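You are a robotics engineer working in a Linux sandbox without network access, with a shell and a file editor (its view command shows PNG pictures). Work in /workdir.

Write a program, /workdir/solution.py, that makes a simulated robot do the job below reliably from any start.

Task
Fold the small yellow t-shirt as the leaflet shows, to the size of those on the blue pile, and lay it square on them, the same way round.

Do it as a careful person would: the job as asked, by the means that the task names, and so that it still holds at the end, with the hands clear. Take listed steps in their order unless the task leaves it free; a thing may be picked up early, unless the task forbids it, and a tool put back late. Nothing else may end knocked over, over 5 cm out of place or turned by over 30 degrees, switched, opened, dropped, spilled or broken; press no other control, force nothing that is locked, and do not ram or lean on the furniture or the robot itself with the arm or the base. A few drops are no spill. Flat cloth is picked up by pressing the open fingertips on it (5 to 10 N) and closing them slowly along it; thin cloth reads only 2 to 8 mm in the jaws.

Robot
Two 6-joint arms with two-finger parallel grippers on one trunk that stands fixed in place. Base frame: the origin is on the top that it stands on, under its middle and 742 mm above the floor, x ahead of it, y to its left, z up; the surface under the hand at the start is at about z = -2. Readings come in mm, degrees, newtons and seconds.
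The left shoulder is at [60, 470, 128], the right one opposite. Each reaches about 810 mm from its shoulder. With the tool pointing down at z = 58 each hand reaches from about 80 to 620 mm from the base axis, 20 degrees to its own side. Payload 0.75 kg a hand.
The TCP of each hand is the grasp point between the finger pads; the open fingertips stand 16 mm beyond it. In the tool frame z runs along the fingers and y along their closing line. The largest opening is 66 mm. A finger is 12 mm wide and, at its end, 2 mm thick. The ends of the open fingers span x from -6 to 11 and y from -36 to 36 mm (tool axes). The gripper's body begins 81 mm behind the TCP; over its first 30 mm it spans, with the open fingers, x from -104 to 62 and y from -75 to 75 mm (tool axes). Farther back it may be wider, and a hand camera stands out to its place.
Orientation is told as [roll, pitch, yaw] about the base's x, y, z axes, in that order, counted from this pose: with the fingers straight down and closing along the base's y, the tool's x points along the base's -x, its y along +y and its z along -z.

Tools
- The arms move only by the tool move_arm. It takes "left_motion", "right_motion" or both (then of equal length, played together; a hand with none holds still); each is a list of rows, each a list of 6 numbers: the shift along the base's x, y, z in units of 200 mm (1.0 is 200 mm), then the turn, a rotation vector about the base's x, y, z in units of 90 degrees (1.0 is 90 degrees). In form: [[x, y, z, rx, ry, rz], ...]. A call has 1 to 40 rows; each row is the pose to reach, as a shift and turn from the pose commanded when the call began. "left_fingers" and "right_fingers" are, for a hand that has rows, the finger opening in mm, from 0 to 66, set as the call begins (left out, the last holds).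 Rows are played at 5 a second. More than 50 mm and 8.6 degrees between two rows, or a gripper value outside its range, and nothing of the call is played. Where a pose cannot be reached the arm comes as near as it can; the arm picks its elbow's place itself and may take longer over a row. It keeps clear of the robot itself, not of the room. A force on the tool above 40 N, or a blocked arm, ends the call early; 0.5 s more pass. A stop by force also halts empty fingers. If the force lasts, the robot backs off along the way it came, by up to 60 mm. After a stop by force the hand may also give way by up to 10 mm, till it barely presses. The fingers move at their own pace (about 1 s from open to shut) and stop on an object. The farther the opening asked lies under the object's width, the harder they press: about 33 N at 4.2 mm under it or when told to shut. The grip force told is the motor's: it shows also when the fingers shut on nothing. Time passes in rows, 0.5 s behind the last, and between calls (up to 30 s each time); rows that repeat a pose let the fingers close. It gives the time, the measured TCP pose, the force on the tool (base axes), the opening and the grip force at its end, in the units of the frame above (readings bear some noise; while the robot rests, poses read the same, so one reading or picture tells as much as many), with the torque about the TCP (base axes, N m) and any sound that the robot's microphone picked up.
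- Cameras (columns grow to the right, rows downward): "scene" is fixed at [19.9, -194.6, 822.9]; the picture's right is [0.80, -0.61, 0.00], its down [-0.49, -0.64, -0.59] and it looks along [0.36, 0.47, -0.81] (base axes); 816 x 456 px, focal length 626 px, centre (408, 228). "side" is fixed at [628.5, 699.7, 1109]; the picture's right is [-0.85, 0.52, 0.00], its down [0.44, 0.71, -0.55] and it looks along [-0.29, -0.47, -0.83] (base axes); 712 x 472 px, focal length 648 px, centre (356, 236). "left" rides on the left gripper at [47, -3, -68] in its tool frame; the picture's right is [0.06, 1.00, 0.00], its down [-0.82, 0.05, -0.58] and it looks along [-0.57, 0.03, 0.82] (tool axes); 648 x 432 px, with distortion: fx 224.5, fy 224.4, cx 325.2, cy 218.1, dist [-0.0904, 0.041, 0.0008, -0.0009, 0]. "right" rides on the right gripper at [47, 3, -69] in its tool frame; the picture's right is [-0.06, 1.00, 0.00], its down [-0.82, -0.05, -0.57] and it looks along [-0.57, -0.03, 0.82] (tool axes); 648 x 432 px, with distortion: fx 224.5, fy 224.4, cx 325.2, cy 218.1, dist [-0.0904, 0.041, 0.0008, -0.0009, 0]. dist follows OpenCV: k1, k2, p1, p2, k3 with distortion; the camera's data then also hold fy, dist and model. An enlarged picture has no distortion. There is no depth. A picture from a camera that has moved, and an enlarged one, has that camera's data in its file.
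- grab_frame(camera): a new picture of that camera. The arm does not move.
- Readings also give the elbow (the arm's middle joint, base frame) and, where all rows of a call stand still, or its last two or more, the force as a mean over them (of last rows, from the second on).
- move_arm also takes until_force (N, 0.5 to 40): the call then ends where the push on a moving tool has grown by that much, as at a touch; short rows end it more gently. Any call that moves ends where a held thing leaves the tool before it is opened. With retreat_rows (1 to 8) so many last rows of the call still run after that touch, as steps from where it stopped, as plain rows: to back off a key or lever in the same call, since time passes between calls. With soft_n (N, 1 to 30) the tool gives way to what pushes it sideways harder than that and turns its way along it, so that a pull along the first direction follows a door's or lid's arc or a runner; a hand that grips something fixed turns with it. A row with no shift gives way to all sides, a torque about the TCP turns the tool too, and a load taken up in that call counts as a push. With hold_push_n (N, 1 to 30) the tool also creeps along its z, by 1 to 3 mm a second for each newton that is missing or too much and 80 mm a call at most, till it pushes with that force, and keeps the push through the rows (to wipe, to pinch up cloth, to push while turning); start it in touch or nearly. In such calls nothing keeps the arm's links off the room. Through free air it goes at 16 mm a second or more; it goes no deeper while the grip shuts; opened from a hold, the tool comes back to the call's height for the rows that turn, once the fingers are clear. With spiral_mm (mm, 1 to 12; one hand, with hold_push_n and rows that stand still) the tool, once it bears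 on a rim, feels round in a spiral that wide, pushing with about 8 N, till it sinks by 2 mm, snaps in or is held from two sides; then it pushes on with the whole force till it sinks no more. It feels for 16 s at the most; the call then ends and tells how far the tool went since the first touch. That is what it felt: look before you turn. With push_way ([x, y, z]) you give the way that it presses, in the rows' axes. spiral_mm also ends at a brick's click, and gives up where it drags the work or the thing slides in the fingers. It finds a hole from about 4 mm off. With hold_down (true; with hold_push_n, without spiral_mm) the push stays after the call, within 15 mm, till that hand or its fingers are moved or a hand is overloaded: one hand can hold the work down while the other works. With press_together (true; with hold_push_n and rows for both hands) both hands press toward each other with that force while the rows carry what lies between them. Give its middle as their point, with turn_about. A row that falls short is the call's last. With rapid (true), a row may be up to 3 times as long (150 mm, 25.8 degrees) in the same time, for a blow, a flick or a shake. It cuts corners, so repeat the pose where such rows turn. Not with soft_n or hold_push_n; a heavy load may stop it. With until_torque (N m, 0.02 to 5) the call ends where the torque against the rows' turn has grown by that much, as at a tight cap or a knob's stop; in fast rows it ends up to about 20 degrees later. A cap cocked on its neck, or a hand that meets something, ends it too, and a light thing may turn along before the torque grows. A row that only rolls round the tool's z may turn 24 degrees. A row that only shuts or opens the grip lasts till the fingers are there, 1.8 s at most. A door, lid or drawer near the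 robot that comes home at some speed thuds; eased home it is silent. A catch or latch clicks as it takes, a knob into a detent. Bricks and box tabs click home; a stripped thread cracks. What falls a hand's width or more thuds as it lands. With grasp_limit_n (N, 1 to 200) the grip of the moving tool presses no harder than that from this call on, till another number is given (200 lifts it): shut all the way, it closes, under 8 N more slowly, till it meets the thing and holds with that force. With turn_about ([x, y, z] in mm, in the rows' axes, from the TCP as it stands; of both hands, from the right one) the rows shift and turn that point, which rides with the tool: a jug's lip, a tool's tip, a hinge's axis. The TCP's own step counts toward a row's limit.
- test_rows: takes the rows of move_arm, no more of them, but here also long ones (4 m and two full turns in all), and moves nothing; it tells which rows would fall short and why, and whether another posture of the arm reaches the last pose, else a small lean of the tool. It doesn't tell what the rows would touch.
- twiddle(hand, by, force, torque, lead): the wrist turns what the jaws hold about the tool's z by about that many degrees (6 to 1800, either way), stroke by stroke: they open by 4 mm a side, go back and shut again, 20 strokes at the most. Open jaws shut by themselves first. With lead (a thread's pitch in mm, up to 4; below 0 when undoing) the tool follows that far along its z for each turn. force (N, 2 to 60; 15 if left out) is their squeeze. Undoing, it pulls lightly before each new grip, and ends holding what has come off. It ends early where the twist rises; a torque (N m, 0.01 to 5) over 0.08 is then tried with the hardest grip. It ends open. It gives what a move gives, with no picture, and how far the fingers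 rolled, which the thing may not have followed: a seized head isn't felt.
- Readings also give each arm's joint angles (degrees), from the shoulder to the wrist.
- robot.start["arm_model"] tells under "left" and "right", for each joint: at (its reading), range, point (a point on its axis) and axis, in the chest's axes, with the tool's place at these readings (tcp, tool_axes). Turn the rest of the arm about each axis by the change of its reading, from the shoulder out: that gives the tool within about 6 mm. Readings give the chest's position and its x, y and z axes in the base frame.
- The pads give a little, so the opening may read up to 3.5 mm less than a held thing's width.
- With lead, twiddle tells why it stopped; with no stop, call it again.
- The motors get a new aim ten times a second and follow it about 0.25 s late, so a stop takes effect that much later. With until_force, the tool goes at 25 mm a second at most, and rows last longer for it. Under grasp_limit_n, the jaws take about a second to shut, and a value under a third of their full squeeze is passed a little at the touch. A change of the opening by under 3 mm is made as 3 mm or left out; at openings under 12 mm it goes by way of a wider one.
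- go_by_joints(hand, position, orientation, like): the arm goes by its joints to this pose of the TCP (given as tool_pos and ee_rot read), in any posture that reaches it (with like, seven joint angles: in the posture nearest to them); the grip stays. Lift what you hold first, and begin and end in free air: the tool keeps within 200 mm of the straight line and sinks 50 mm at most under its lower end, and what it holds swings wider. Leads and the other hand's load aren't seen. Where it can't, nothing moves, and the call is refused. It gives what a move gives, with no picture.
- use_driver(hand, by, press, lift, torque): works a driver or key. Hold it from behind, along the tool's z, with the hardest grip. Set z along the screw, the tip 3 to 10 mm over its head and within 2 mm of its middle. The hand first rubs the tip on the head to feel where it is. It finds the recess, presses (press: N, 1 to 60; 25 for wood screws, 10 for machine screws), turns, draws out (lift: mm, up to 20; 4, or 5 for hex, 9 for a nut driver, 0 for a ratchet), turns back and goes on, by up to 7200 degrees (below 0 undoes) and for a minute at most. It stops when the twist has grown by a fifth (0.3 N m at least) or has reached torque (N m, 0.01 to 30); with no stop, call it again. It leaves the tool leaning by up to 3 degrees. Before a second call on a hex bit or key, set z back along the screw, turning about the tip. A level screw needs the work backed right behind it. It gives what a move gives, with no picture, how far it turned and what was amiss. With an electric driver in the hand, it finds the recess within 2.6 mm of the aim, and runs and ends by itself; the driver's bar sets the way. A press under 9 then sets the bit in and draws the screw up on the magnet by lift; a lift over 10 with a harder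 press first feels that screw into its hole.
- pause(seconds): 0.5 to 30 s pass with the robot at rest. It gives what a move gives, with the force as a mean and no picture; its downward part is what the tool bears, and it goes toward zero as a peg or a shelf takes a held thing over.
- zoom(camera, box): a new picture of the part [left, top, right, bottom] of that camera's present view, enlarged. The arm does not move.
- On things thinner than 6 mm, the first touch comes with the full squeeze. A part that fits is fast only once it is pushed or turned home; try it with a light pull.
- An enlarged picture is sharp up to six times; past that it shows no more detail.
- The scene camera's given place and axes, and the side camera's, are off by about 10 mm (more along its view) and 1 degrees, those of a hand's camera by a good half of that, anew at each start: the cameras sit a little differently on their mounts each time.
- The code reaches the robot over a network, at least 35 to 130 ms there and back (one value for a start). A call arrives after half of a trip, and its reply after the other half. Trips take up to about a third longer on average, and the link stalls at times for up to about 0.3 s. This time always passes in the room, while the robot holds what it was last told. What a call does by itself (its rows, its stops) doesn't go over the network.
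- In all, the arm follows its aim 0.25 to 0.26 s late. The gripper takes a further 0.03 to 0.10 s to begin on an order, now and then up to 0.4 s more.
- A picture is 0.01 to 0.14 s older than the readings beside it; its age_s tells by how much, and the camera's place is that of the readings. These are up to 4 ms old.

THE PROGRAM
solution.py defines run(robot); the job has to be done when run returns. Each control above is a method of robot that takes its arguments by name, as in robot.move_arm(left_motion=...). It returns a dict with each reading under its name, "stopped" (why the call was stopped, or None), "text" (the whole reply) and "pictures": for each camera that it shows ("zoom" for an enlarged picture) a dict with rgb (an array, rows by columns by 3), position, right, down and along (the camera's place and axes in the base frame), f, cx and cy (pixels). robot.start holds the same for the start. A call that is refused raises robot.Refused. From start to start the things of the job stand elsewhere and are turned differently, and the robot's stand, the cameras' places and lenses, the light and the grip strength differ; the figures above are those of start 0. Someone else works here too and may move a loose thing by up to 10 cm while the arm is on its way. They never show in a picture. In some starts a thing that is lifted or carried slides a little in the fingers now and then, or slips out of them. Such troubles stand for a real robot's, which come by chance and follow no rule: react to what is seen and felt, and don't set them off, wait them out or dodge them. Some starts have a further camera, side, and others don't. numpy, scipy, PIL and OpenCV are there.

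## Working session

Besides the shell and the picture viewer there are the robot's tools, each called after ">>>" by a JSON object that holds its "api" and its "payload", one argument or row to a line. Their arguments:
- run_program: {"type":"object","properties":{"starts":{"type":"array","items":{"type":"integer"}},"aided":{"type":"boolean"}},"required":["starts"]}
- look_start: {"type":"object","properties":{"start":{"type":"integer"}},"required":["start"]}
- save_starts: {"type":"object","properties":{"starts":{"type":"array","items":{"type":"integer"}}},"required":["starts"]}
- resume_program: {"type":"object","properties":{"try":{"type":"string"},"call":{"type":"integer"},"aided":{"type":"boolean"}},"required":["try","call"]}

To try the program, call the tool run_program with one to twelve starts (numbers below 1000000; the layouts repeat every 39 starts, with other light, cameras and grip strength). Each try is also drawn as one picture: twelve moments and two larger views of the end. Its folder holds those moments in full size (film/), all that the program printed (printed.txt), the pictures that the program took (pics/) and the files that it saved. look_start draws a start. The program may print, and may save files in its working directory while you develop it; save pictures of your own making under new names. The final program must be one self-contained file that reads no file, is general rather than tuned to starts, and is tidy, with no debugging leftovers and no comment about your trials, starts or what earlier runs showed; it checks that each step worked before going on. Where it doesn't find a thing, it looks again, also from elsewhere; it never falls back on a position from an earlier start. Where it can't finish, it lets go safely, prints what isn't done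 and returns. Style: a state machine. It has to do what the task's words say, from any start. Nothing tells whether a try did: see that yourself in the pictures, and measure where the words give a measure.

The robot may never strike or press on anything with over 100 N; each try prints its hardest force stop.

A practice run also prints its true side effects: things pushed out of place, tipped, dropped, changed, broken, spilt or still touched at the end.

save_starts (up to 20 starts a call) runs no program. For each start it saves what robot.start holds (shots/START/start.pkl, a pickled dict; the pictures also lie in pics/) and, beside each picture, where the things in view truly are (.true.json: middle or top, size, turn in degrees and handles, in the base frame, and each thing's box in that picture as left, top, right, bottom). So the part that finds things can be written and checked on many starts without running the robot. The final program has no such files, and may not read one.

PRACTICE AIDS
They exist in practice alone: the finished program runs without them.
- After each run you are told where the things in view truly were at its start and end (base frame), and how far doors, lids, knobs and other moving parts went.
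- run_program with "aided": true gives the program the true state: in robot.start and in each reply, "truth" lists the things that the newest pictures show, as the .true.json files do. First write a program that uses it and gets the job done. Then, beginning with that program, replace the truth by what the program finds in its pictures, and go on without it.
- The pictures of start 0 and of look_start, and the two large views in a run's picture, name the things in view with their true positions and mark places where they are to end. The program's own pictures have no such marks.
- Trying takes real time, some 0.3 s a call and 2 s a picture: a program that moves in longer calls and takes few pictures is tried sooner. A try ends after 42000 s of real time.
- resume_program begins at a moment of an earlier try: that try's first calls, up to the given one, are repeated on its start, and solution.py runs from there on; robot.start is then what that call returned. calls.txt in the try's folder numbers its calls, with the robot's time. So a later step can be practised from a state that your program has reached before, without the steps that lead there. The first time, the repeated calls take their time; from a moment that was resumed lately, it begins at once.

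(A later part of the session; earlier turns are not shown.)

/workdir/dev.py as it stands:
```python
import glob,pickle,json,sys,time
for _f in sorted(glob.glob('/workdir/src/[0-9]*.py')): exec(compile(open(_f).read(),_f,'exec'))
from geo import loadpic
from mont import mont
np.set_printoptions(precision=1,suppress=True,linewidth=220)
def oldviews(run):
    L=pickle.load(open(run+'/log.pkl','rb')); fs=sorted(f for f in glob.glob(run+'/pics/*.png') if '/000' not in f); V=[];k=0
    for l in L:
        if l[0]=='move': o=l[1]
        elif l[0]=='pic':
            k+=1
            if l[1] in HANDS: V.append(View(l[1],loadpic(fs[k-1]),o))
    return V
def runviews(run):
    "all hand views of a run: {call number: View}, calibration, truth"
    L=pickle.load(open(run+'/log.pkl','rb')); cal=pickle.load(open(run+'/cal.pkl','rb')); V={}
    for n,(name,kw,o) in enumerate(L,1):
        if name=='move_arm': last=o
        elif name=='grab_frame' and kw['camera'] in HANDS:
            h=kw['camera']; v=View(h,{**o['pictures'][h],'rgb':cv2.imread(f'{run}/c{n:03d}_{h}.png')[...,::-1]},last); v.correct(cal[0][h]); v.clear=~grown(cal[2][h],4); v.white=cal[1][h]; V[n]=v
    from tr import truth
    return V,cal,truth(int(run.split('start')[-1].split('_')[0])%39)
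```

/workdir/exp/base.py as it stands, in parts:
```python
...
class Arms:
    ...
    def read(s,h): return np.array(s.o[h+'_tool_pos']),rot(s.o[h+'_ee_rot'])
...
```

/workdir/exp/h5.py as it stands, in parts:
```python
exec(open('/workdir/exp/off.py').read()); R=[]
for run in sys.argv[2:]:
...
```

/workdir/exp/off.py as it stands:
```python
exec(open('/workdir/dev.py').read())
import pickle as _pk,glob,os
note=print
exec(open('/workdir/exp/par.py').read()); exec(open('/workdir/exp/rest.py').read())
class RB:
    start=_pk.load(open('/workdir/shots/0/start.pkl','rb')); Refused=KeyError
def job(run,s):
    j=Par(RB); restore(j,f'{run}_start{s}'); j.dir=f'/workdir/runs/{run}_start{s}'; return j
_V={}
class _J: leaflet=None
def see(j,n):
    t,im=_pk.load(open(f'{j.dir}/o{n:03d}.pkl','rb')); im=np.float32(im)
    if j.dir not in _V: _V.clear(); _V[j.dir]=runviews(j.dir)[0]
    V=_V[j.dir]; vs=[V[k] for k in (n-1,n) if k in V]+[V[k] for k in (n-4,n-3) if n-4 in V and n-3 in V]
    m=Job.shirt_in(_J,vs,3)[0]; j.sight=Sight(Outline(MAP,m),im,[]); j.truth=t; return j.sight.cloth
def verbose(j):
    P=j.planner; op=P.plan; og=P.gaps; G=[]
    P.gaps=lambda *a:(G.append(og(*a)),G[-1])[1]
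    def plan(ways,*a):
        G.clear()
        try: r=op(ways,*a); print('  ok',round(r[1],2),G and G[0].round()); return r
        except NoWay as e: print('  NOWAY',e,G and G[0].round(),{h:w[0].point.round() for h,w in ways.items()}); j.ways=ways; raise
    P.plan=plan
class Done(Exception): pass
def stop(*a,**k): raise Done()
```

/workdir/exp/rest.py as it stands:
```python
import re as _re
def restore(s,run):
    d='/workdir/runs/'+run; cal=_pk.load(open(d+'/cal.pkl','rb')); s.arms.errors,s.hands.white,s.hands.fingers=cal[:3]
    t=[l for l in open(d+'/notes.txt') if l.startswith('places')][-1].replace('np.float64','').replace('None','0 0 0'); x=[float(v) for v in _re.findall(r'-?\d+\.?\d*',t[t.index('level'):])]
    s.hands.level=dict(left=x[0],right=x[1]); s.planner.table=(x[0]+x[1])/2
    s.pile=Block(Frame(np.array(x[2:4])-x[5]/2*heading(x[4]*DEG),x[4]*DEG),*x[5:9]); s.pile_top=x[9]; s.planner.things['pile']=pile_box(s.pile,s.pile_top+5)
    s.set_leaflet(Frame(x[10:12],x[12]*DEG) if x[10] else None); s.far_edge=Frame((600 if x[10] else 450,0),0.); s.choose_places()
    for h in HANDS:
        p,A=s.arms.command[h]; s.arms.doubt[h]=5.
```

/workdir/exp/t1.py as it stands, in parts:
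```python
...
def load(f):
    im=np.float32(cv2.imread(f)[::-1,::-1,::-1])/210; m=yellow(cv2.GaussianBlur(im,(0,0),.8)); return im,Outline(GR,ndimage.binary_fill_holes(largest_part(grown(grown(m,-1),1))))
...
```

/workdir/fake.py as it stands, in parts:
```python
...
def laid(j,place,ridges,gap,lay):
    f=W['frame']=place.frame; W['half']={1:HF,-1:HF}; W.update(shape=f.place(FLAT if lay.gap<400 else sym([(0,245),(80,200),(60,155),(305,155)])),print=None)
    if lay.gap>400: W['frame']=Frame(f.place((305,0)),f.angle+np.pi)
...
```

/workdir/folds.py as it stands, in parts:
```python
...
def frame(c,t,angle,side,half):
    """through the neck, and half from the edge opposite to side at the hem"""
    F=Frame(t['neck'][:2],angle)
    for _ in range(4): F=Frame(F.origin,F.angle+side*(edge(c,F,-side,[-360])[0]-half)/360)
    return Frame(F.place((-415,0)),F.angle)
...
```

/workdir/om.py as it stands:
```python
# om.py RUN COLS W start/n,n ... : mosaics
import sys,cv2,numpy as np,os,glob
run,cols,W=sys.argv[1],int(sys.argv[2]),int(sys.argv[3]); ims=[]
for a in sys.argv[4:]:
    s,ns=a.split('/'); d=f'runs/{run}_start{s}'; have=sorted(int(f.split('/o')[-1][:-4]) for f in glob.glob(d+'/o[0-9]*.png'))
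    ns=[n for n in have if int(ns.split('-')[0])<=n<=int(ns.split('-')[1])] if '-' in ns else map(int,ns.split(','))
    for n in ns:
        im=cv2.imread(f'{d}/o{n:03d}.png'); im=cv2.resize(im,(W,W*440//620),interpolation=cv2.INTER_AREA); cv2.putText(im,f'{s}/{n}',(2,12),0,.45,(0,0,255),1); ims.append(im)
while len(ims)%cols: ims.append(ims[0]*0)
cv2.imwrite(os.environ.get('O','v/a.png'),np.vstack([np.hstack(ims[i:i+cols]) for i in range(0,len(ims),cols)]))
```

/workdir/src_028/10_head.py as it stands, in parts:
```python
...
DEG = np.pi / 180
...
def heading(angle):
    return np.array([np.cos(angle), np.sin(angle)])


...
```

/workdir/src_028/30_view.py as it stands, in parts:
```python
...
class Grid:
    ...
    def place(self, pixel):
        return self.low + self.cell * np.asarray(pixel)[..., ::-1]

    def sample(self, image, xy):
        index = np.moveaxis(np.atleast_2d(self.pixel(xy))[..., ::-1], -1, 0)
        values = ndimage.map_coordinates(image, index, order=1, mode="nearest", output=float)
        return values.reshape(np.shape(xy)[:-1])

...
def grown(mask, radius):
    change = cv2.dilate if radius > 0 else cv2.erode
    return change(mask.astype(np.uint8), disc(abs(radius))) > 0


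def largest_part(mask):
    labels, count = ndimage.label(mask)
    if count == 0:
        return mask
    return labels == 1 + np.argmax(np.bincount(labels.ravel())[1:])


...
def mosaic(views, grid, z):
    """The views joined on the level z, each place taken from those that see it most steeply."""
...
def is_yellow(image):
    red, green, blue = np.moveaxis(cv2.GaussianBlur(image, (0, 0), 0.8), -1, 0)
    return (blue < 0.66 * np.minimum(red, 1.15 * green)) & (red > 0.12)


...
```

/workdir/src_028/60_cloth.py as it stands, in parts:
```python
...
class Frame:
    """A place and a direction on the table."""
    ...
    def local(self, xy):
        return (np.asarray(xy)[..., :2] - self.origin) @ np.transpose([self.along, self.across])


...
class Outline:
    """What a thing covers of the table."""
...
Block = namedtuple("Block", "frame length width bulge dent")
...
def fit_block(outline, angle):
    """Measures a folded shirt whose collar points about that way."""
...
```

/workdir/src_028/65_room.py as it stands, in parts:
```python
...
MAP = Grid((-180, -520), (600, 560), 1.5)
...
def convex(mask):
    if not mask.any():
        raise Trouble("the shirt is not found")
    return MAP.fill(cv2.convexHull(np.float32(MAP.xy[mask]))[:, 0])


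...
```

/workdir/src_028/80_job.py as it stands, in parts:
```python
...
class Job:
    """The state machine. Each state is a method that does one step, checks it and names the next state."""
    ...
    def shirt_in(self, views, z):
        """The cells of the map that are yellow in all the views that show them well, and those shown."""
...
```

View /workdir/v/b.png

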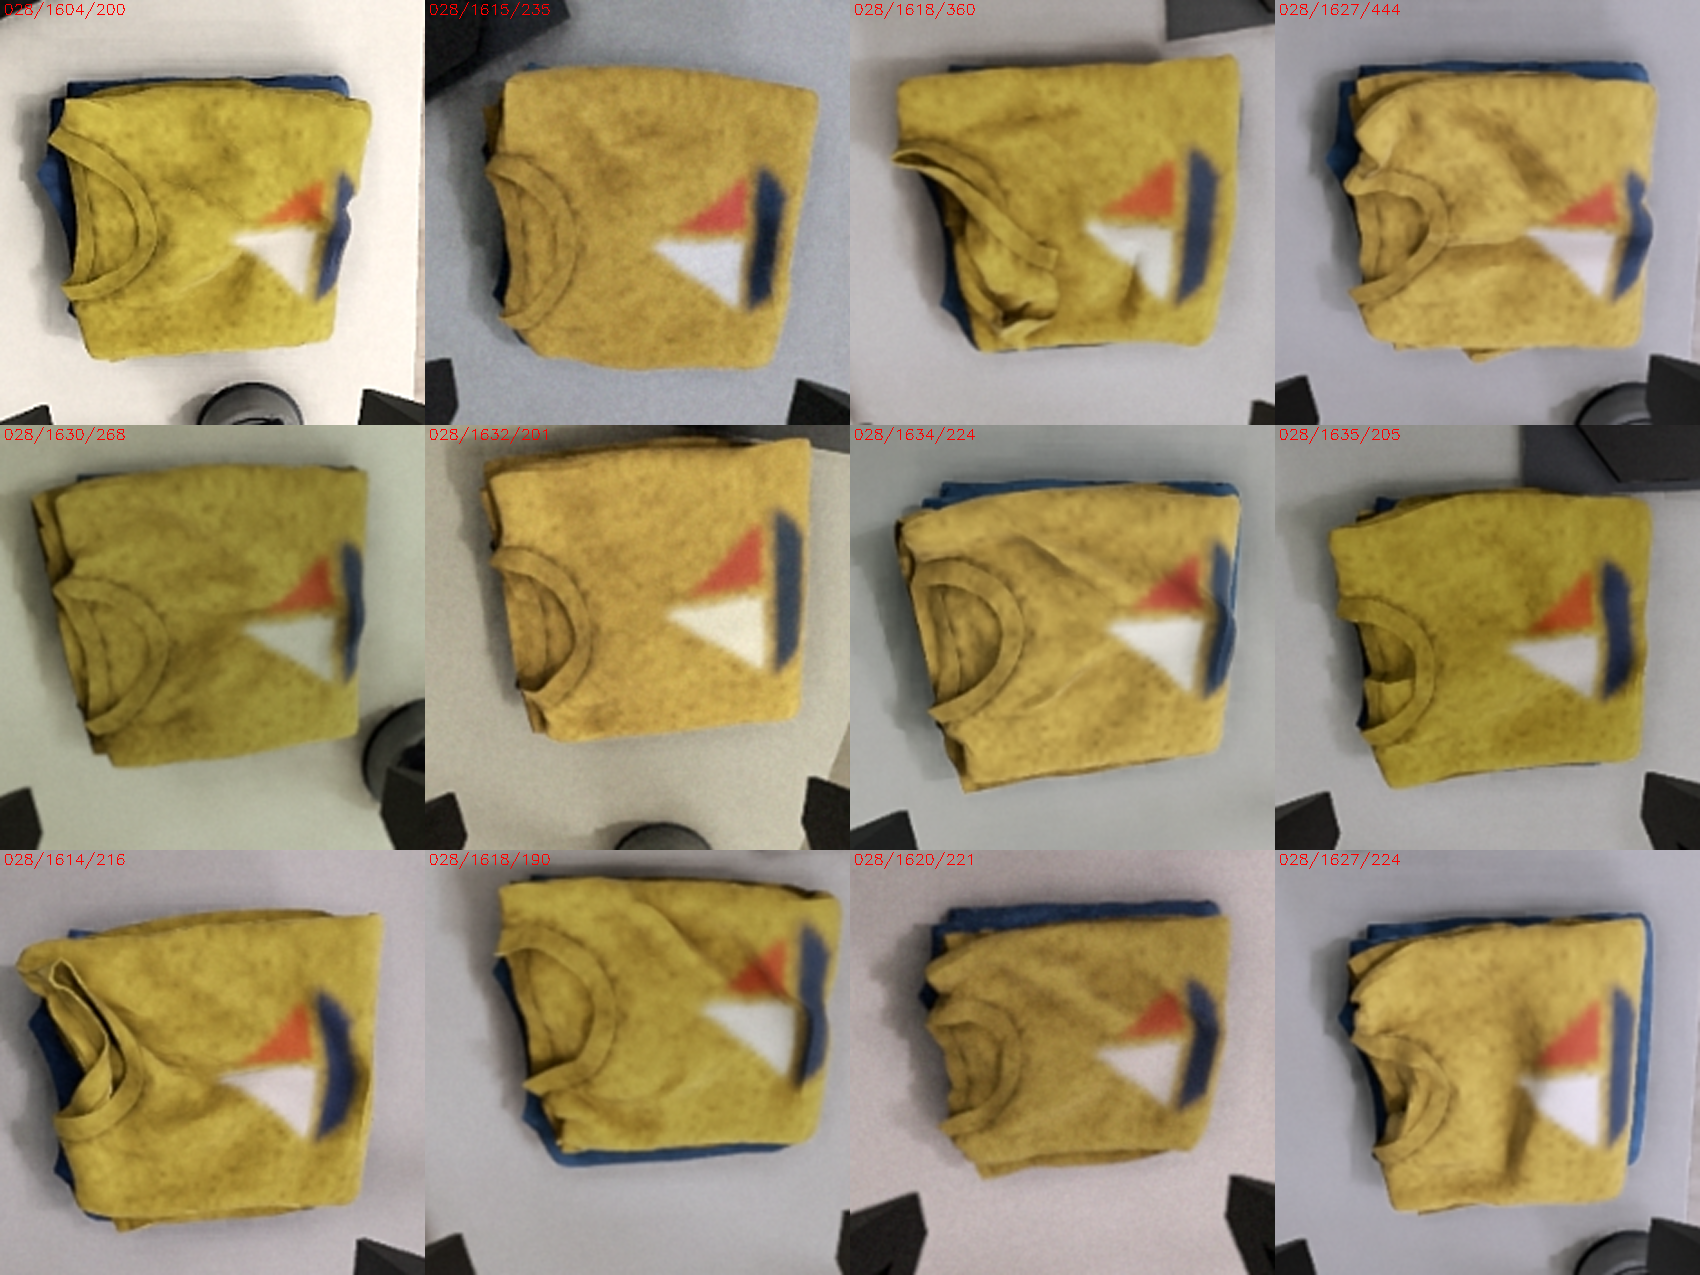

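View /workdir/v/a.png

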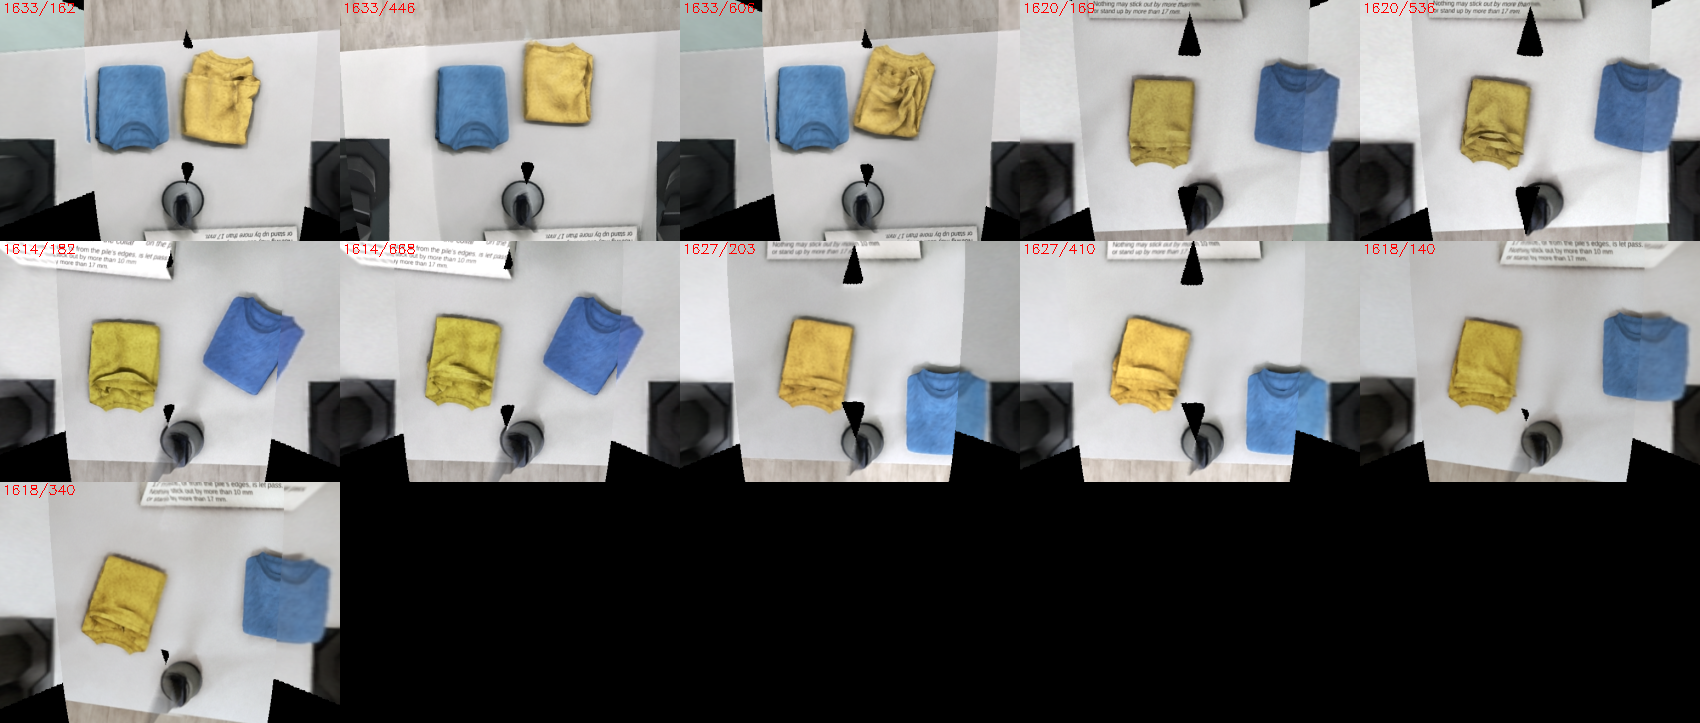

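```bash
cd /workdir; for s in 1633 1620; do grep -B1 -A10 "BLOCK packet.*carry" runs/028_start$s/notes.txt | cut -c1-190; done
```

```text
  truth own [[335, -213, 7], [343, -43, 12], [328, -140, 17], [277, -125, 30]] neck [398.0, -124.0, 3.0] open 0.3 top 44.0 {}
BLOCK packet [169 -81] -9.1 [239 184  11   9] carry_to_pile
#163 232.0s/1414 rows 10 l:[364 -36  46] F[ 1.  -0.3  2. ] w65.7/0 r:[ 350 -171   40] F[0.3 0.3 1.9] w65.6/0 
#164 233.4s/1426 rows 4 l:[370 -45   7] F[ 1.  -1.2  7.5] w65.5/0 r:[ 354 -169    5] F[-1.  -1.3  9.3] w65.2/0 
#165 239.0s/1527 rows 1 l:[370 -45   3] F[-1.3  2.7  7.6] w7.2/6 r:[ 354 -170    3] F[1.1 0.6 6.3] w7.2/20 
#166 244.8s/1629 rows 24 l:[384 209 199] F[ 1.2 -0.8  1.3] w6.2/3 r:[382  81 198] F[-2.6 -5.  -2. ] w6.5/18 
#167 245.6s/1640 rows 1 l:[386 207 193] F[ 0.1 -1.9  1. ] w6.0/3 r:[384  82 199] F[-2.5 -4.4 -2.5] w6.5/18 
#168 249.2s/1709 rows 15 l:[203 219  77] F[ 0.7 -4.   0.8] w6.2/3 r:[195  90  84] F[0.7 4.1 1.5] w6.5/18 
#169 250.0s/1724 rows 1 l:[204 216  78] F[-0.8 -0.5  0.5] w6.2/3 r:[194  91  84] F[0.  2.8 1.3] w6.5/18 
#170 250.8s/1739 rows 1 l:[204 214  75] F[-0.2 -1.2  1.6] w6.2/2 
#171 256.4s/1814 rows 1 l:[206 215  74] F[-0.1 -0.8  1.7] w16.2/0 r:[194  90  83] F[-0.1  1.7  1.5] w15.7/0 
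#172 258.0s/1835 rows 5 l:[149 219 128] F[-0.2 -0.7 -2.6] w65.8/0 r:[143  87 131] F[ 0.7 -1.2 -1.9] w65.9/0 
--
  truth own [[365, -139, 15], [364, -77, 18], [338, -83, 21], [328, -59, 19]] neck [408.0, -110.0, 2.0] open 0.29 top 49.0 {}
BLOCK packet [185 -57] -14.7 [237 176   2  10] carry_to_pile
#607 936.4s/5136 rows 11 l:[385 -33  47] F[ 0.7 -1.   1.1] w66.0/0 r:[ 350 -164   43] F[0.8 1.6 0.7] w65.7/0 
#608 937.8s/5141 rows 4 l:[392 -43   6] F[ 0.8 -1.1  5.7] w65.8/0 r:[ 355 -162    7] F[-0.6 -0.9  8.4] w65.5/0 
#609 940.4s/5164 rows 1 l:[391 -44   3] F[ 2.4 -0.7  9.1] w3.5/29 r:[ 354 -162    4] F[-0.2  2.  10.6] w4.7/29 
#610 945.6s/5208 rows 22 l:[383 203 206] F[ 0.3 -1.3  1.3] w3.2/29 r:[379  79 195] F[-1.8 -4.8 -2.2] w4.3/29 
#611 946.4s/5215 rows 1 l:[387 199 197] F[-0.4  0.1  1.6] w3.2/29 r:[382  81 196] F[-2.9 -5.1 -2.6] w4.3/29 
#612 950.0s/5249 rows 15 l:[200 211  80] F[ 1.4 -3.9  0.2] w3.2/29 r:[195  87  84] F[0.5 2.3 1. ] w4.4/29 
#613 951.0s/5260 rows 1 l:[201 207  78] F[ 0.7  0.8 -0.1] w3.2/29 r:[196  87  80] F[-0.6 -2.3  0. ] w4.4/29 
#614 951.8s/5268 rows 1 l:[201 206  76] F[ 0.6 -0.6  1.8] w3.2/29 r:[196  90  80] F[-0.6 -4.5 -0.5] w4.4/29 
#615 952.8s/5277 rows 1 l:[201 205  75] F[ 0.1 -0.7  1.8] w16.2/0 r:[196  90  80] F[ 0.7 -4.3 -0.2] w16.4/0 
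#616 954.6s/5290 rows 5 l:[146 208 129] F[ 1.4 -0.7 -1.6] w66.0/0 r:[146  89 133] F[-0.2 -1.4 -1.3] w66.0/0 
  truth own [[151, 141, 10], [151, 97, 5], [192, 126, 7], [204, 143, 9]] neck [111.0, 124.0, -7.0] open 0.26 top 29.0 {}
BLOCK packet [334 104] 175.7 [232 165   2   5] carry_to_pile
#170 245.6s/1459 rows 10 l:[142 175  44] F[0.3 0.3 2. ] w66.0/0 r:[136  52  38] F[1.1 0.1 1.5] w65.8/0 
#171 247.0s/1470 rows 4 l:[145 171   4] F[0.  1.4 7.3] w66.0/0 r:[132  55  -5] F[0.4 0.3 2.9] w65.8/0 
#172 247.7s/1482 rows 1 r:[132  56  -5] F[ 0.6 -5.  12.1] w66.0/1 
#173 249.9s/1526 rows 1 l:[147 168   4] F[ 1.9 -3.8 12. ] w8.6/33 r:[133  58  -4] F[2.1 7.5 9. ] w6.4/22 
#174 256.3s/1653 rows 28 l:[ 141 -153  192] F[-2.8  2.9 -1.2] w7.7/31 r:[ 122 -278  200] F[0.7 3.7 0.6] w5.1/33 
#175 257.1s/1666 rows 1 l:[ 141 -155  191] F[-2.8  4.3 -1.1] w7.7/32 r:[ 122 -276  190] F[1.9 1.4 1.2] w5.1/33 
#176 257.8s/1679 rows 1 l:[ 144 -154  193] F[-3.   3.8 -1.6] w7.7/32 r:[ 123 -276  185] F[0.  1.6 1.5] w5.1/33 
#177 262.0s/1767 rows 17 l:[ 321 -195   71] F[ 0.  -3.3  0.5] w7.7/32 r:[ 302 -319   72] F[-2.7  3.  -0.7] w5.1/33 
#178 262.8s/1787 rows 1 l:[ 330 -194   69] F[-5.8  2.3  0.6] w7.7/32 r:[ 309 -318   65] F[-2.   1.9  0.9] w5.1/33 
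#179 263.6s/1803 rows 1 l:[ 333 -194   70] F[-4.9  1.5  0.8] w7.7/32 r:[ 310 -318   63] F[-1.4  2.5  1.2] w5.1/33 
--
  truth own [[145, 168, 12], [137, 119, 4], [216, 151, 1], [195, 156, 16]] neck [113.0, 135.0, -6.0] open 0.25 top 43.0 {}
BLOCK packet [330 111] 171.3 [228 162   2   3] carry_to_pile
#537 811.6s/4768 rows 11 l:[160 199  39] F[0.1 0.  0.7] w62.7/0 r:[123  77  39] F[-0.4  0.5  0.5] w62.9/0 
#538 813.3s/4780 rows 4 l:[168 198   0] F[-0.6  0.2  8.1] w62.7/0 r:[123  84   1] F[-0.1  1.6 15. ] w62.5/0 
#539 818.8s/4845 rows 1 l:[169 199   0] F[ 0.6 -3.2 10.1] w8.6/32 r:[123  81  -1] F[0.1 0.4 6.7] w6.4/10 
#540 825.5s/4917 rows 29 l:[ 148 -158  180] F[-0.1 -1.3  0.7] w7.7/30 r:[ 118 -288  204] F[0.4 0.5 1.4] w2.9/33 
#541 826.2s/4924 rows 1 l:[ 149 -162  178] F[-2.   3.8 -0.4] w7.7/30 r:[ 123 -285  195] F[-0.2  0.1  0.9] w2.9/33 
#542 827.0s/4932 rows 1 r:[ 123 -284  192] F[0.3 0.4 0.8] w2.9/33 
#543 831.1s/4975 rows 17 l:[ 316 -202   72] F[-0.7 -0.3  1.1] w7.7/30 r:[ 304 -337   72] F[-2.5 -0.6  0.1] w2.9/33 
#544 831.8s/4983 rows 1 l:[ 320 -204   69] F[-4.7  5.1  0.3] w7.7/30 r:[ 313 -336   66] F[-3.3 -1.2  0.7] w2.9/33 
#545 832.6s/4991 rows 1 l:[ 321 -206   70] F[-3.1  5.2  1.1] w7.7/30 r:[ 314 -335   63] F[-2.5 -0.7  0.5] w2.9/33 
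#546 833.9s/5002 rows 1 l:[ 321 -207   71] F[-0.1 -0.3  0.6] w16.1/0 r:[ 314 -334   63] F[-2.1 -0.8  1.2] w15.8/0 
```

```bash
cd /workdir && awk '/^#(13[6-9]|14[0-9]|15[0-7]) /||/^#(58[0-9]|59[0-9]|60[0-2]) /||(/NOTE slide/)' runs/028_start1633/notes.txt | cut -c1-170;  python3 om.py 028 4 420 1633/110-162 1633/555-606 1620/500-536
```

```text
NOTE slide [  47 -115] -4 to [ 64 -42] -14
#136 pic right
#137 185.0s/1038 rows 13 l:[ 118 -100   41] F[ 0.3 -1.9  0.4] w36.0/0 r:[ 374 -194   40] F[0.7 0.9 1.2] w36.0/0 
#138 186.4s/1052 rows 4 l:[ 117 -107    3] F[ 0.7 -0.5  7.5] w36.0/0 r:[ 379 -188    3] F[-1.3 -0.4 11.1] w35.9/0 
#139 189.0s/1092 rows 9 l:[ 109 -204    6] F[-0.4  5.6  2.2] w36.0/0 r:[ 386 -226    4] F[2.4 4.1 3.9] w36.0/0 
#140 190.0s/1104 rows 2 l:[ 107 -202   42] F[ 1.1  0.7 -1.1] w36.0/0 r:[ 383 -232   64] F[-1.3  0.6 -0.9] w36.0/0 
NOTE slide [ 67 -27] -19 to [  41 -151] -4
#141 192.4s/1109 rows 9 l:[229 162 363] F[ 1.7 -3.1  3.8] w66.0/0 r:[ 243 -218  361] F[ 0.1  0.  -1.6] w66.0/0 
#142 pic left
#143 pic right
#144 197.3s/1115 rows 11 l:[ 61 -58  46] F[ 0.  -1.   0.9] w32.0/0 r:[  31 -201   52] F[0.5 0.8 1.3] w32.0/0 
#145 198.7s/1123 rows 4 l:[ 59 -69   4] F[-0.7  4.8  6.1] w32.0/0 r:[  34 -195    8] F[-0.8  0.6  2. ] w32.0/0 
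#146 199.5s/1132 rows 1 r:[  35 -196    6] F[-0.1  0.2  2.5] w32.0/0 
#147 200.3s/1142 rows 1 l:[ 59 -70   4] F[-0.6  4.1  8. ] w32.0/0 r:[  34 -195    4] F[-1.2  0.8  1.9] w32.0/0 
#148 201.1s/1152 rows 1 r:[  34 -195    3] F[-1.1 -0.6  9. ] w32.0/0 
#149 206.7s/1217 rows 1 l:[ 59 -71   3] F[-1.2  4.3  8.7] w4.4/3 r:[  36 -195    3] F[ 0.8 -1.4  6.1] w2.4/29 
#150 211.8s/1281 rows 21 l:[382 -88  31] F[-3.2  4.5 -0.2] w1.6/29 r:[ 362 -241   25] F[-2.6 -1.2  0.7] w2.3/29 
#151 212.7s/1291 rows 1 l:[389 -97  30] F[-5.3  5.5 -0.3] w1.6/28 r:[ 372 -238   21] F[-3.1 -1.3  1.5] w2.3/29 
#152 213.7s/1304 rows 1 l:[391 -97  30] F[-5.1  5.6  0.5] w15.7/0 r:[ 372 -237   21] F[-3.4 -1.3 -0.2] w16.3/0 
#153 215.3s/1315 rows 5 l:[ 420 -120   66] F[ 0.3  0.9 -1.5] w49.7/0 r:[ 419 -242   85] F[-3.8 -0.8  0.1] w50.3/0 
#154 217.9s/1320 rows 8 l:[391 -98  25] F[ 2.7 -4.1  1.4] w35.8/0 r:[ 266 -183   40] F[0.8 0.1 1. ] w36.3/0 
#155 219.8s/1348 rows 4 l:[ 396 -115   10] F[0.8 0.7 6.4] w35.8/0 r:[ 270 -174    7] F[ 0.5 -3.3 20.2] w35.8/0 
#156 222.2s/1392 rows 9 l:[346 -37   8] F[-1.2  4.3  1.4] w35.8/0 r:[ 215 -114    8] F[-1.  -2.4  4.8] w35.5/0 
#157 223.4s/1405 rows 2 l:[345 -35  53] F[-0.1  0.8 -1.8] w35.8/0 r:[ 214 -115   64] F[-0.2 -0.6 -2.6] w35.6/0 
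NOTE slide [  40 -127] -8 to [ -7 -55] -8
NOTE slide [  47 -100] -9 to [ 68 -43] -14
NOTE slide [ 63 -41] -8 to [  61 -132] 2
NOTE slide [  58 -121] 1 to [ 18 -97] 1
NOTE slide [ 43 -96] -9 to [ 64 -40] -14
#580 891.4s/4963 rows 5 l:[ 71 -66  63] F[ 0.5 -1.9 -0.4] w32.2/0 r:[403 -57  55] F[ 0.3  1.3 -1.1] w49.8/0 
#581 894.0s/4966 rows 10 l:[230 167 356] F[ 0.2  0.3 -2.4] w66.0/0 r:[ 242 -218  359] F[0.9 1.5 2.9] w65.8/0 
#582 pic left
#583 pic right
#584 895.7s/4968 rows 4 l:[313 388 369] F[ 2.4 -0.3  2.2] w66.0/0 r:[ 321 -462  364] F[ 2.5 -0.4  2.2] w65.8/0 
#585 pic left
#586 pic right
#587 897.9s/4971 rows 6 l:[174 176 368] F[-1.5  3.2 -3.6] w66.0/0 r:[ 177 -239  361] F[0.5 2.2 2.4] w65.8/0 
#588 pic left
#589 pic right
#590 904.4s/4978 rows 14 l:[80 29 45] F[ 0.6 -1.6  1.3] w32.0/0 r:[ 50 -86  40] F[-1.   1.7  1. ] w31.8/0 
#591 905.9s/4984 rows 4 l:[82 20  4] F[-0.1  0.5  4.6] w31.9/0 r:[ 52 -75   8] F[-0.5 -0.9 10.5] w31.7/0 
#592 906.9s/4990 rows 1 l:[82 18  4] F[0.1 0.8 8. ] w31.9/0 
#593 908.1s/4998 rows 1 l:[82 17  4] F[ 0.1 -0.4  7.8] w2.4/29 r:[ 54 -75   8] F[-1.1  2.   9.4] w3.2/29 
#594 912.4s/5025 rows 17 l:[407 -76  26] F[-3.9  2.9  0.9] w2.4/29 r:[ 368 -197   27] F[-0.4 -0.8  0.7] w3.1/29 
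#595 913.2s/5032 rows 1 l:[414 -83  28] F[-4.2  4.6 -0.3] w2.4/29 r:[ 373 -195   20] F[-3.1 -1.4  0.9] w3.1/29 
#596 918.9s/5064 rows 1 l:[415 -83  29] F[-2.6  2.   0.6] w16.4/0 r:[ 374 -194   20] F[-3.9 -2.2  0.2] w16.1/0 
#597 920.5s/5075 rows 5 l:[460 -94  53] F[ 2.5 -2.2 -0.5] w50.4/0 r:[ 421 -193   73] F[-2.8 -1.5 -0.5] w50.0/0 
#598 923.5s/5091 rows 10 l:[ 272 -127   26] F[ 0.8 -3.2  0.3] w36.4/0 r:[383 -68  35] F[1.6 1.3 0.6] w36.1/0 
#599 924.9s/5101 rows 4 l:[ 276 -140    5] F[ 0.1 -0.9  7.5] w36.3/0 r:[387 -57   2] F[-1.  -2.3 12.8] w36.5/1 
#600 926.7s/5118 rows 6 l:[ 232 -110    5] F[ 2.5 -6.   9.5] w36.4/0 r:[336 -18   4] F[-3.3 -4.8  2.2] w35.8/0 
#601 927.7s/5127 rows 2 l:[ 225 -102   42] F[-0.6  1.1 -0.9] w36.4/0 r:[332 -18  48] F[ 0.  -1.5 -1.6] w35.8/0 
NOTE slide [ 60 -35] -17 to [  5 -21] -12
#602 930.1s/5129 rows 9 l:[251 164 348] F[ 1.  -1.  -0.1] w66.0/0 r:[ 290 -422  267] F[2.7 0.9 1.6] w65.7/0 
```

View /workdir/v/a.png

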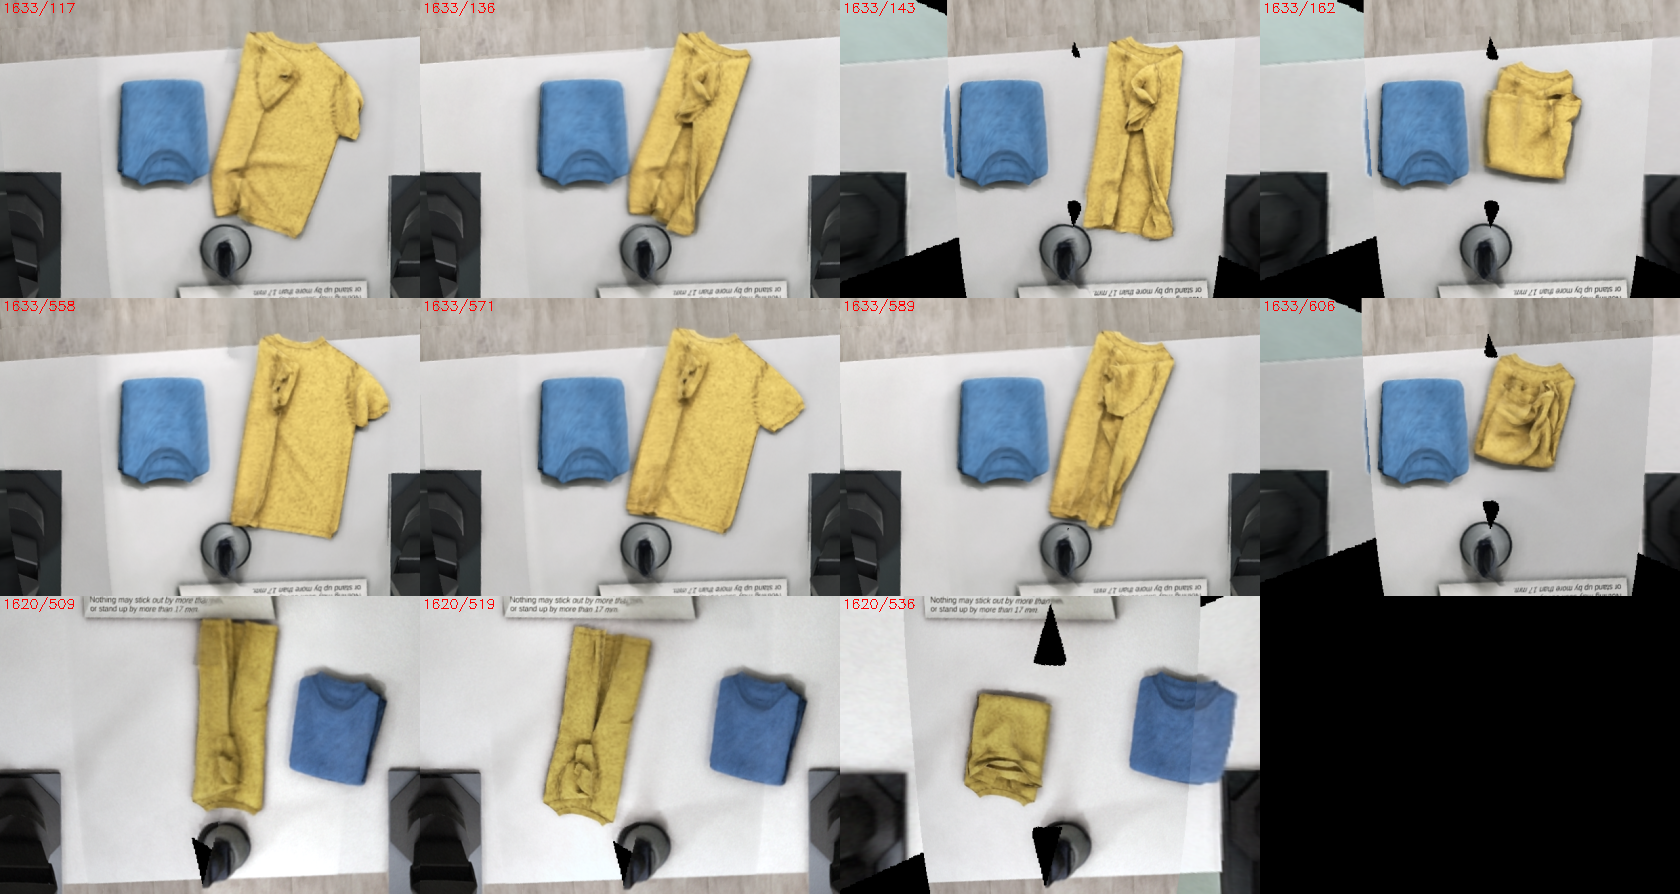

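```bash
cd /workdir && cat > /tmp/q20.py <<'E'
exec(open('/workdir/exp/off.py').read())
import re
out=[]
for d in sorted(glob.glob('runs/02[4-8]_*')):
    L=pickle.load(open(d+'/log.pkl','rb')); ns=[]
    for l in open(d+'/notes.txt'):
        if l[0]=='#': n=int(l.split()[0][1:])
        if l.startswith('BLOCK laid'): ns.append((n,l.split()[-1]))
    if not ns: continue
    j=job(d[5:8],int(d[14:])); V=runviews(j.dir)[0]
    for n,what in ns:
        y=b=None
        for nm,kw,o in L[:n]:
            for t in o.get('truth') or []:
                if 'yellow' in t['name']: y=t
                if 'blue' in t['name'] and t['centre'][2]>17: b=t
        z=j.pile_top+20
        try:
            cloth=Outline(MAP,convex(Job.shirt_in(_J,[V[n]],z)[0])); im=mosaic([V[n]],MAP,z); blk=fit_block(cloth,j.pile.frame.angle)
        except Exception as e: continue
        nk=blk.frame.local(np.array(y['neck'][:2]))-(blk.length,0)
        out.append((d[5:8]+'/'+d[14:]+'/%d'%n,what,np.float16(im),(blk.frame.origin,blk.frame.angle,*blk[1:]),np.r_[nk,y['neck'][2]-b['foot_top_z'][1]],y['top_z']-b['foot_top_z'][1]))
pickle.dump(out,open('/tmp/laid.pkl','wb')); print(len(out))
E
python3 /tmp/q20.py; cat > /tmp/q21.py <<'E'
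exec(open('/workdir/exp/off.py').read())
def fc(image, block):
    shade = np.log(image[..., 0] + 0.02)
    dark = np.clip(cv2.GaussianBlur(shade, (0, 0), 3) - cv2.GaussianBlur(shade, (0, 0), 0.8), -0.04, 0.04) / 0.04
    dark *= grown(is_yellow(image), -2)
    tried = np.array(list(itertools.product(range(-14, 15, 2), range(-44, 45, 2), range(36, 57, 5), range(42, 59, 4))))
    arc = heading(np.linspace(115, 245, 21) * DEG).T
    plainness = np.mean([MAP.sample(dark, block.frame.place(tried[:, None, :2] + (block.length, 0) + (tried[:, None, 2:] - band) * arc)) for band in (0, 11)], (0, 2))
    return tried[plainness.argmax()], plainness.max()
R=[]
for name,what,im,b,nk,top in pickle.load(open('/tmp/laid.pkl','rb')):
    blk=Block(Frame(b[0],b[1]),*b[2:]); im=np.float32(im); t,p=fc(im,blk)
    u,v=np.meshgrid(np.arange(15,-115,-1.),np.arange(105,-105,-1.),indexing='ij'); P=blk.frame.place(np.stack([u+blk.length,v],-1))
    c=np.stack([MAP.sample(im[...,k],P) for k in (2,1,0)],-1); c=np.uint8(np.clip(c/np.median(c[...,2])*190,0,255)).copy()
    cv2.putText(c,'%.2f %d t%d'%(p,t[1],top),(2,125),0,.45,(255,0,0)); cv2.putText(c,name[4:]+what[0],(2,10),0,.4,(0,0,255))
    R.append((p,c,name,what,t,nk,top))
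R.sort(key=lambda r:r[0]); ims=[r[1] for r in R[:72]]
cv2.imwrite('v/a.png',np.vstack([np.hstack(ims[i:i+8]) for i in range(0,72,8)]))
print([(round(r[0],2),r[2],np.int_(r[5]).tolist(),int(r[6])) for r in R[72:] if r[5][2]>22 or r[6]>46])
E
python3 /tmp/q21.py
```

```text
158
[(np.float64(0.28), '027/1588/463', [-56, 14, 32], 51), (np.float64(0.28), '024/1452/347', [-11, 32, 20], 48), (np.float64(0.29), '028/1627/224', [-24, 6, 6], 48), (np.float64(0.3), '024/1463/343', [-65, 1, 39], 59), (np.float64(0.3), '026/1521/627', [-23, 8, 24], 40), (np.float64(0.31), '024/1445/503', [-5, -6, 21], 47), (np.float64(0.32), '028/1614/686', [-54, -9, 28], 62), (np.float64(0.34), '024/1445/495', [-14, -10, 25], 59), (np.float64(0.35), '024/1455/196', [-65, -4, 38], 64), (np.float64(0.35), '028/1614/680', [-85, -7, 39], 75), (np.float64(0.36), '024/1463/213', [-32, 32, 28], 57), (np.float64(0.37), '026/1521/615', [-21, 7, 24], 38), (np.float64(0.39), '026/1521/602', [-21, 5, 24], 35), (np.float64(0.39), '024/1448/201', [-47, 10, 36], 59), (np.float64(0.39), '024/1444/403', [-84, 15, 44], 74), (np.float64(0.43), '025/1499/181', [-35, -18, 35], 65), (np.float64(0.45), '026/1521/594', [-30, 7, 30], 54), (np.float64(0.48), '024/1467/206', [-72, -3, 38], 70), (np.float64(0.48), '028/1614/202', [-59, -25, 31], 49)]
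```

View /workdir/v/a.png

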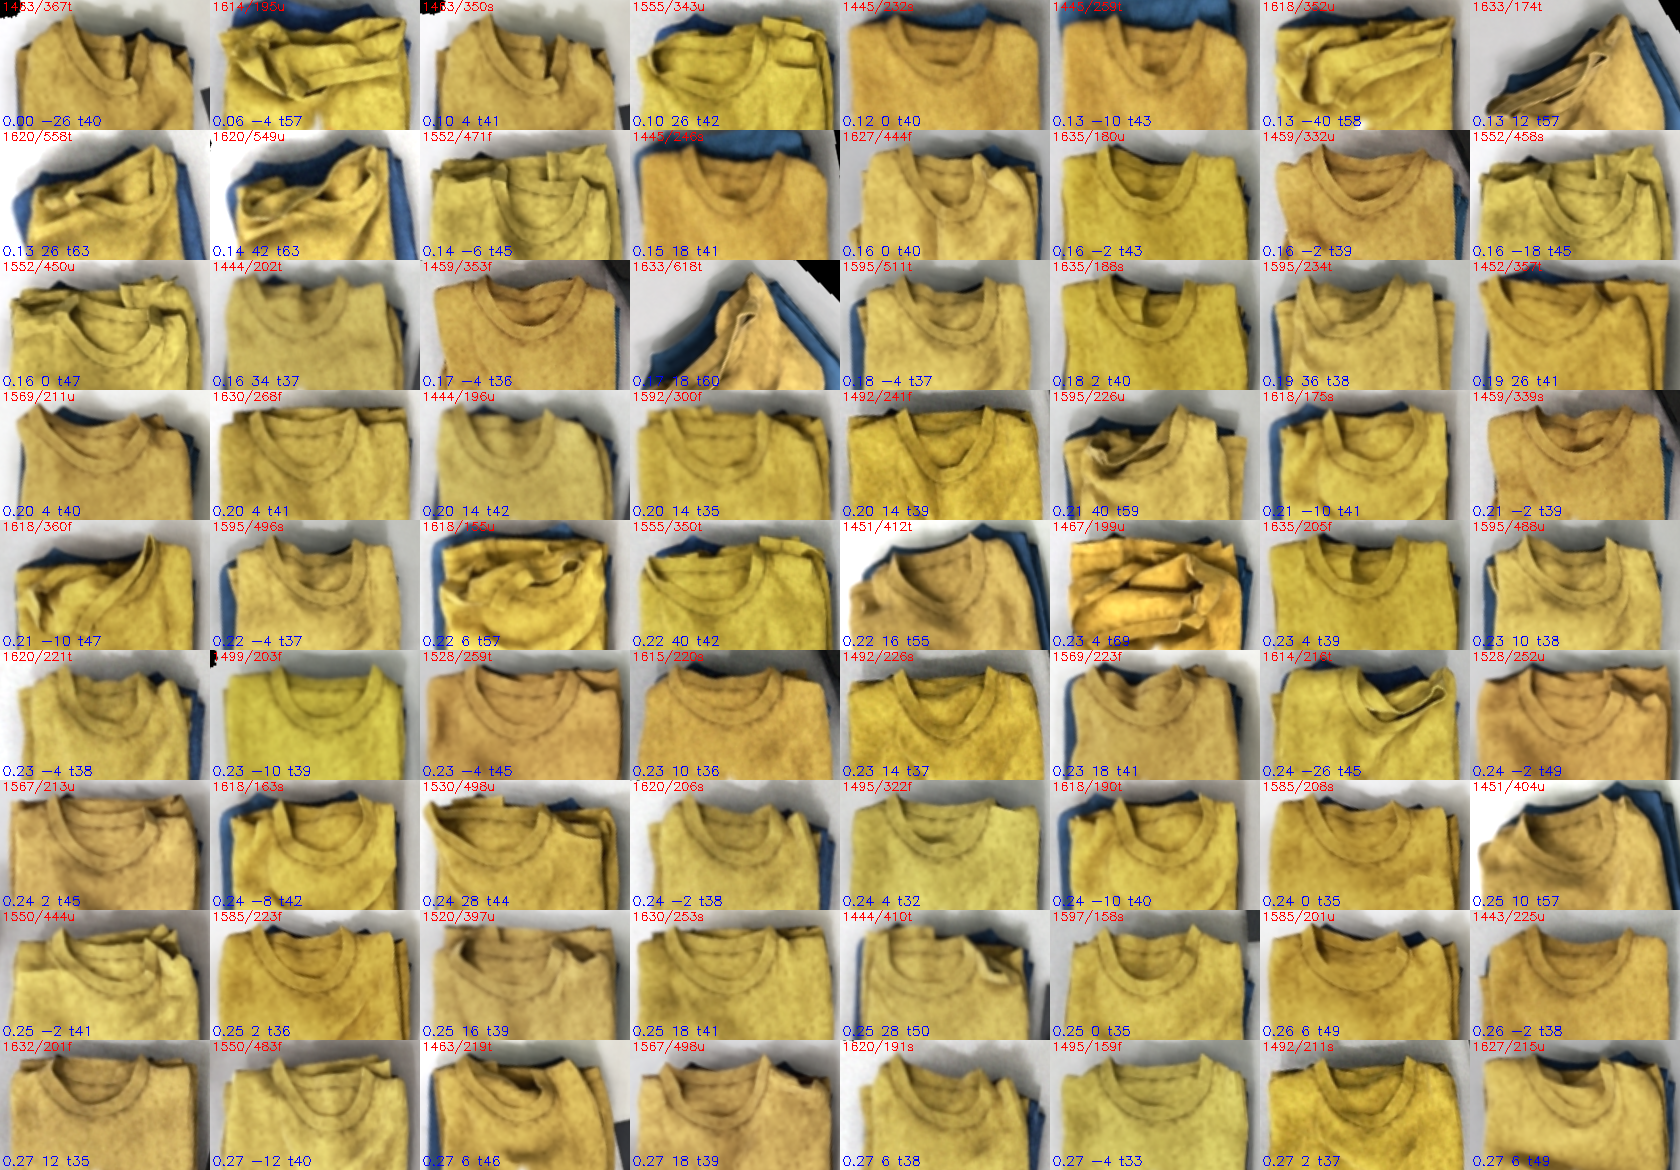

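```bash
cd /workdir && cat > /tmp/q22.py <<'E'
exec(open('/workdir/exp/off.py').read())
R=[]
for name,what,im,b,nk,top in pickle.load(open('/tmp/laid.pkl','rb')):
    blk=Block(Frame(b[0],b[1]),*b[2:]); im=np.float32(im)
    shade=np.log(im[...,0]+0.02); Y=ndimage.binary_fill_holes(largest_part(is_yellow(im)))
    u,v=np.moveaxis(blk.frame.local(MAP.xy),-1,0)
    inner=grown(Y,-3)&(u>blk.length-95)
    w=np.float32(inner); G=lambda s:cv2.GaussianBlur(shade*w,(0,0),s)/(cv2.GaussianBlur(w,(0,0),s)+1e-6)
    d=(G(1.3)-G(4.5))
    out=inner&(((u-blk.length)/48)**2+(v/45)**2>1)
    f=[d[inner].std(),d[out].std(),d[inner&(u<blk.length-48)].std(),np.median(abs(shade-G(1.5))[inner])]
    uu,vv=np.meshgrid(np.arange(15,-115,-1.),np.arange(105,-105,-1.),indexing='ij'); P=blk.frame.place(np.stack([uu+blk.length,vv],-1))
    c=np.stack([MAP.sample(im[...,k],P) for k in (2,1,0)],-1); c=np.uint8(np.clip(c/np.median(c[...,2])*190,0,255)).copy()
    cv2.putText(c,'%d %d %d %d t%d n%d'%(*(1000*np.array(f)),top,nk[2]),(2,125),0,.45,(255,0,0)); cv2.putText(c,name[4:]+what[0],(2,10),0,.4,(0,0,255))
    R.append((f,c,name,what,nk,top))
K=int(sys.argv[1]); R.sort(key=lambda r:-r[0][K]); ims=[r[1] for r in R[:56]]
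cv2.imwrite('v/a.png',np.vstack([np.hstack(ims[i:i+8]) for i in range(0,56,8)]))
for k in range(3): print(k,''.join('X' if r[4][2]>26 or r[5]>50 else 'x' if r[5]>45 else '.' for r in sorted(R,key=lambda r:-r[0][k])))
E
python3 /tmp/q22.py 1
```

```text
0 XXXXXXX.XxxXXX.XXXX..XXX.X...X..x.....X.......XXX....x...X.....X..x..........x.......x...x..............x.x...................................................
1 XXXXX.xXXXXxX.X...XXXX.X...X..X...X.XXX.......X..x.........x.....x.....X.......X..x.X....x........x..............................x..................x.........
2 XXXXXX..XXXX..XX.X.xX..x.XXXXX....XX.XX.x...X.....X.............x.....................X.....x...x.xx..........................................x......x........
```

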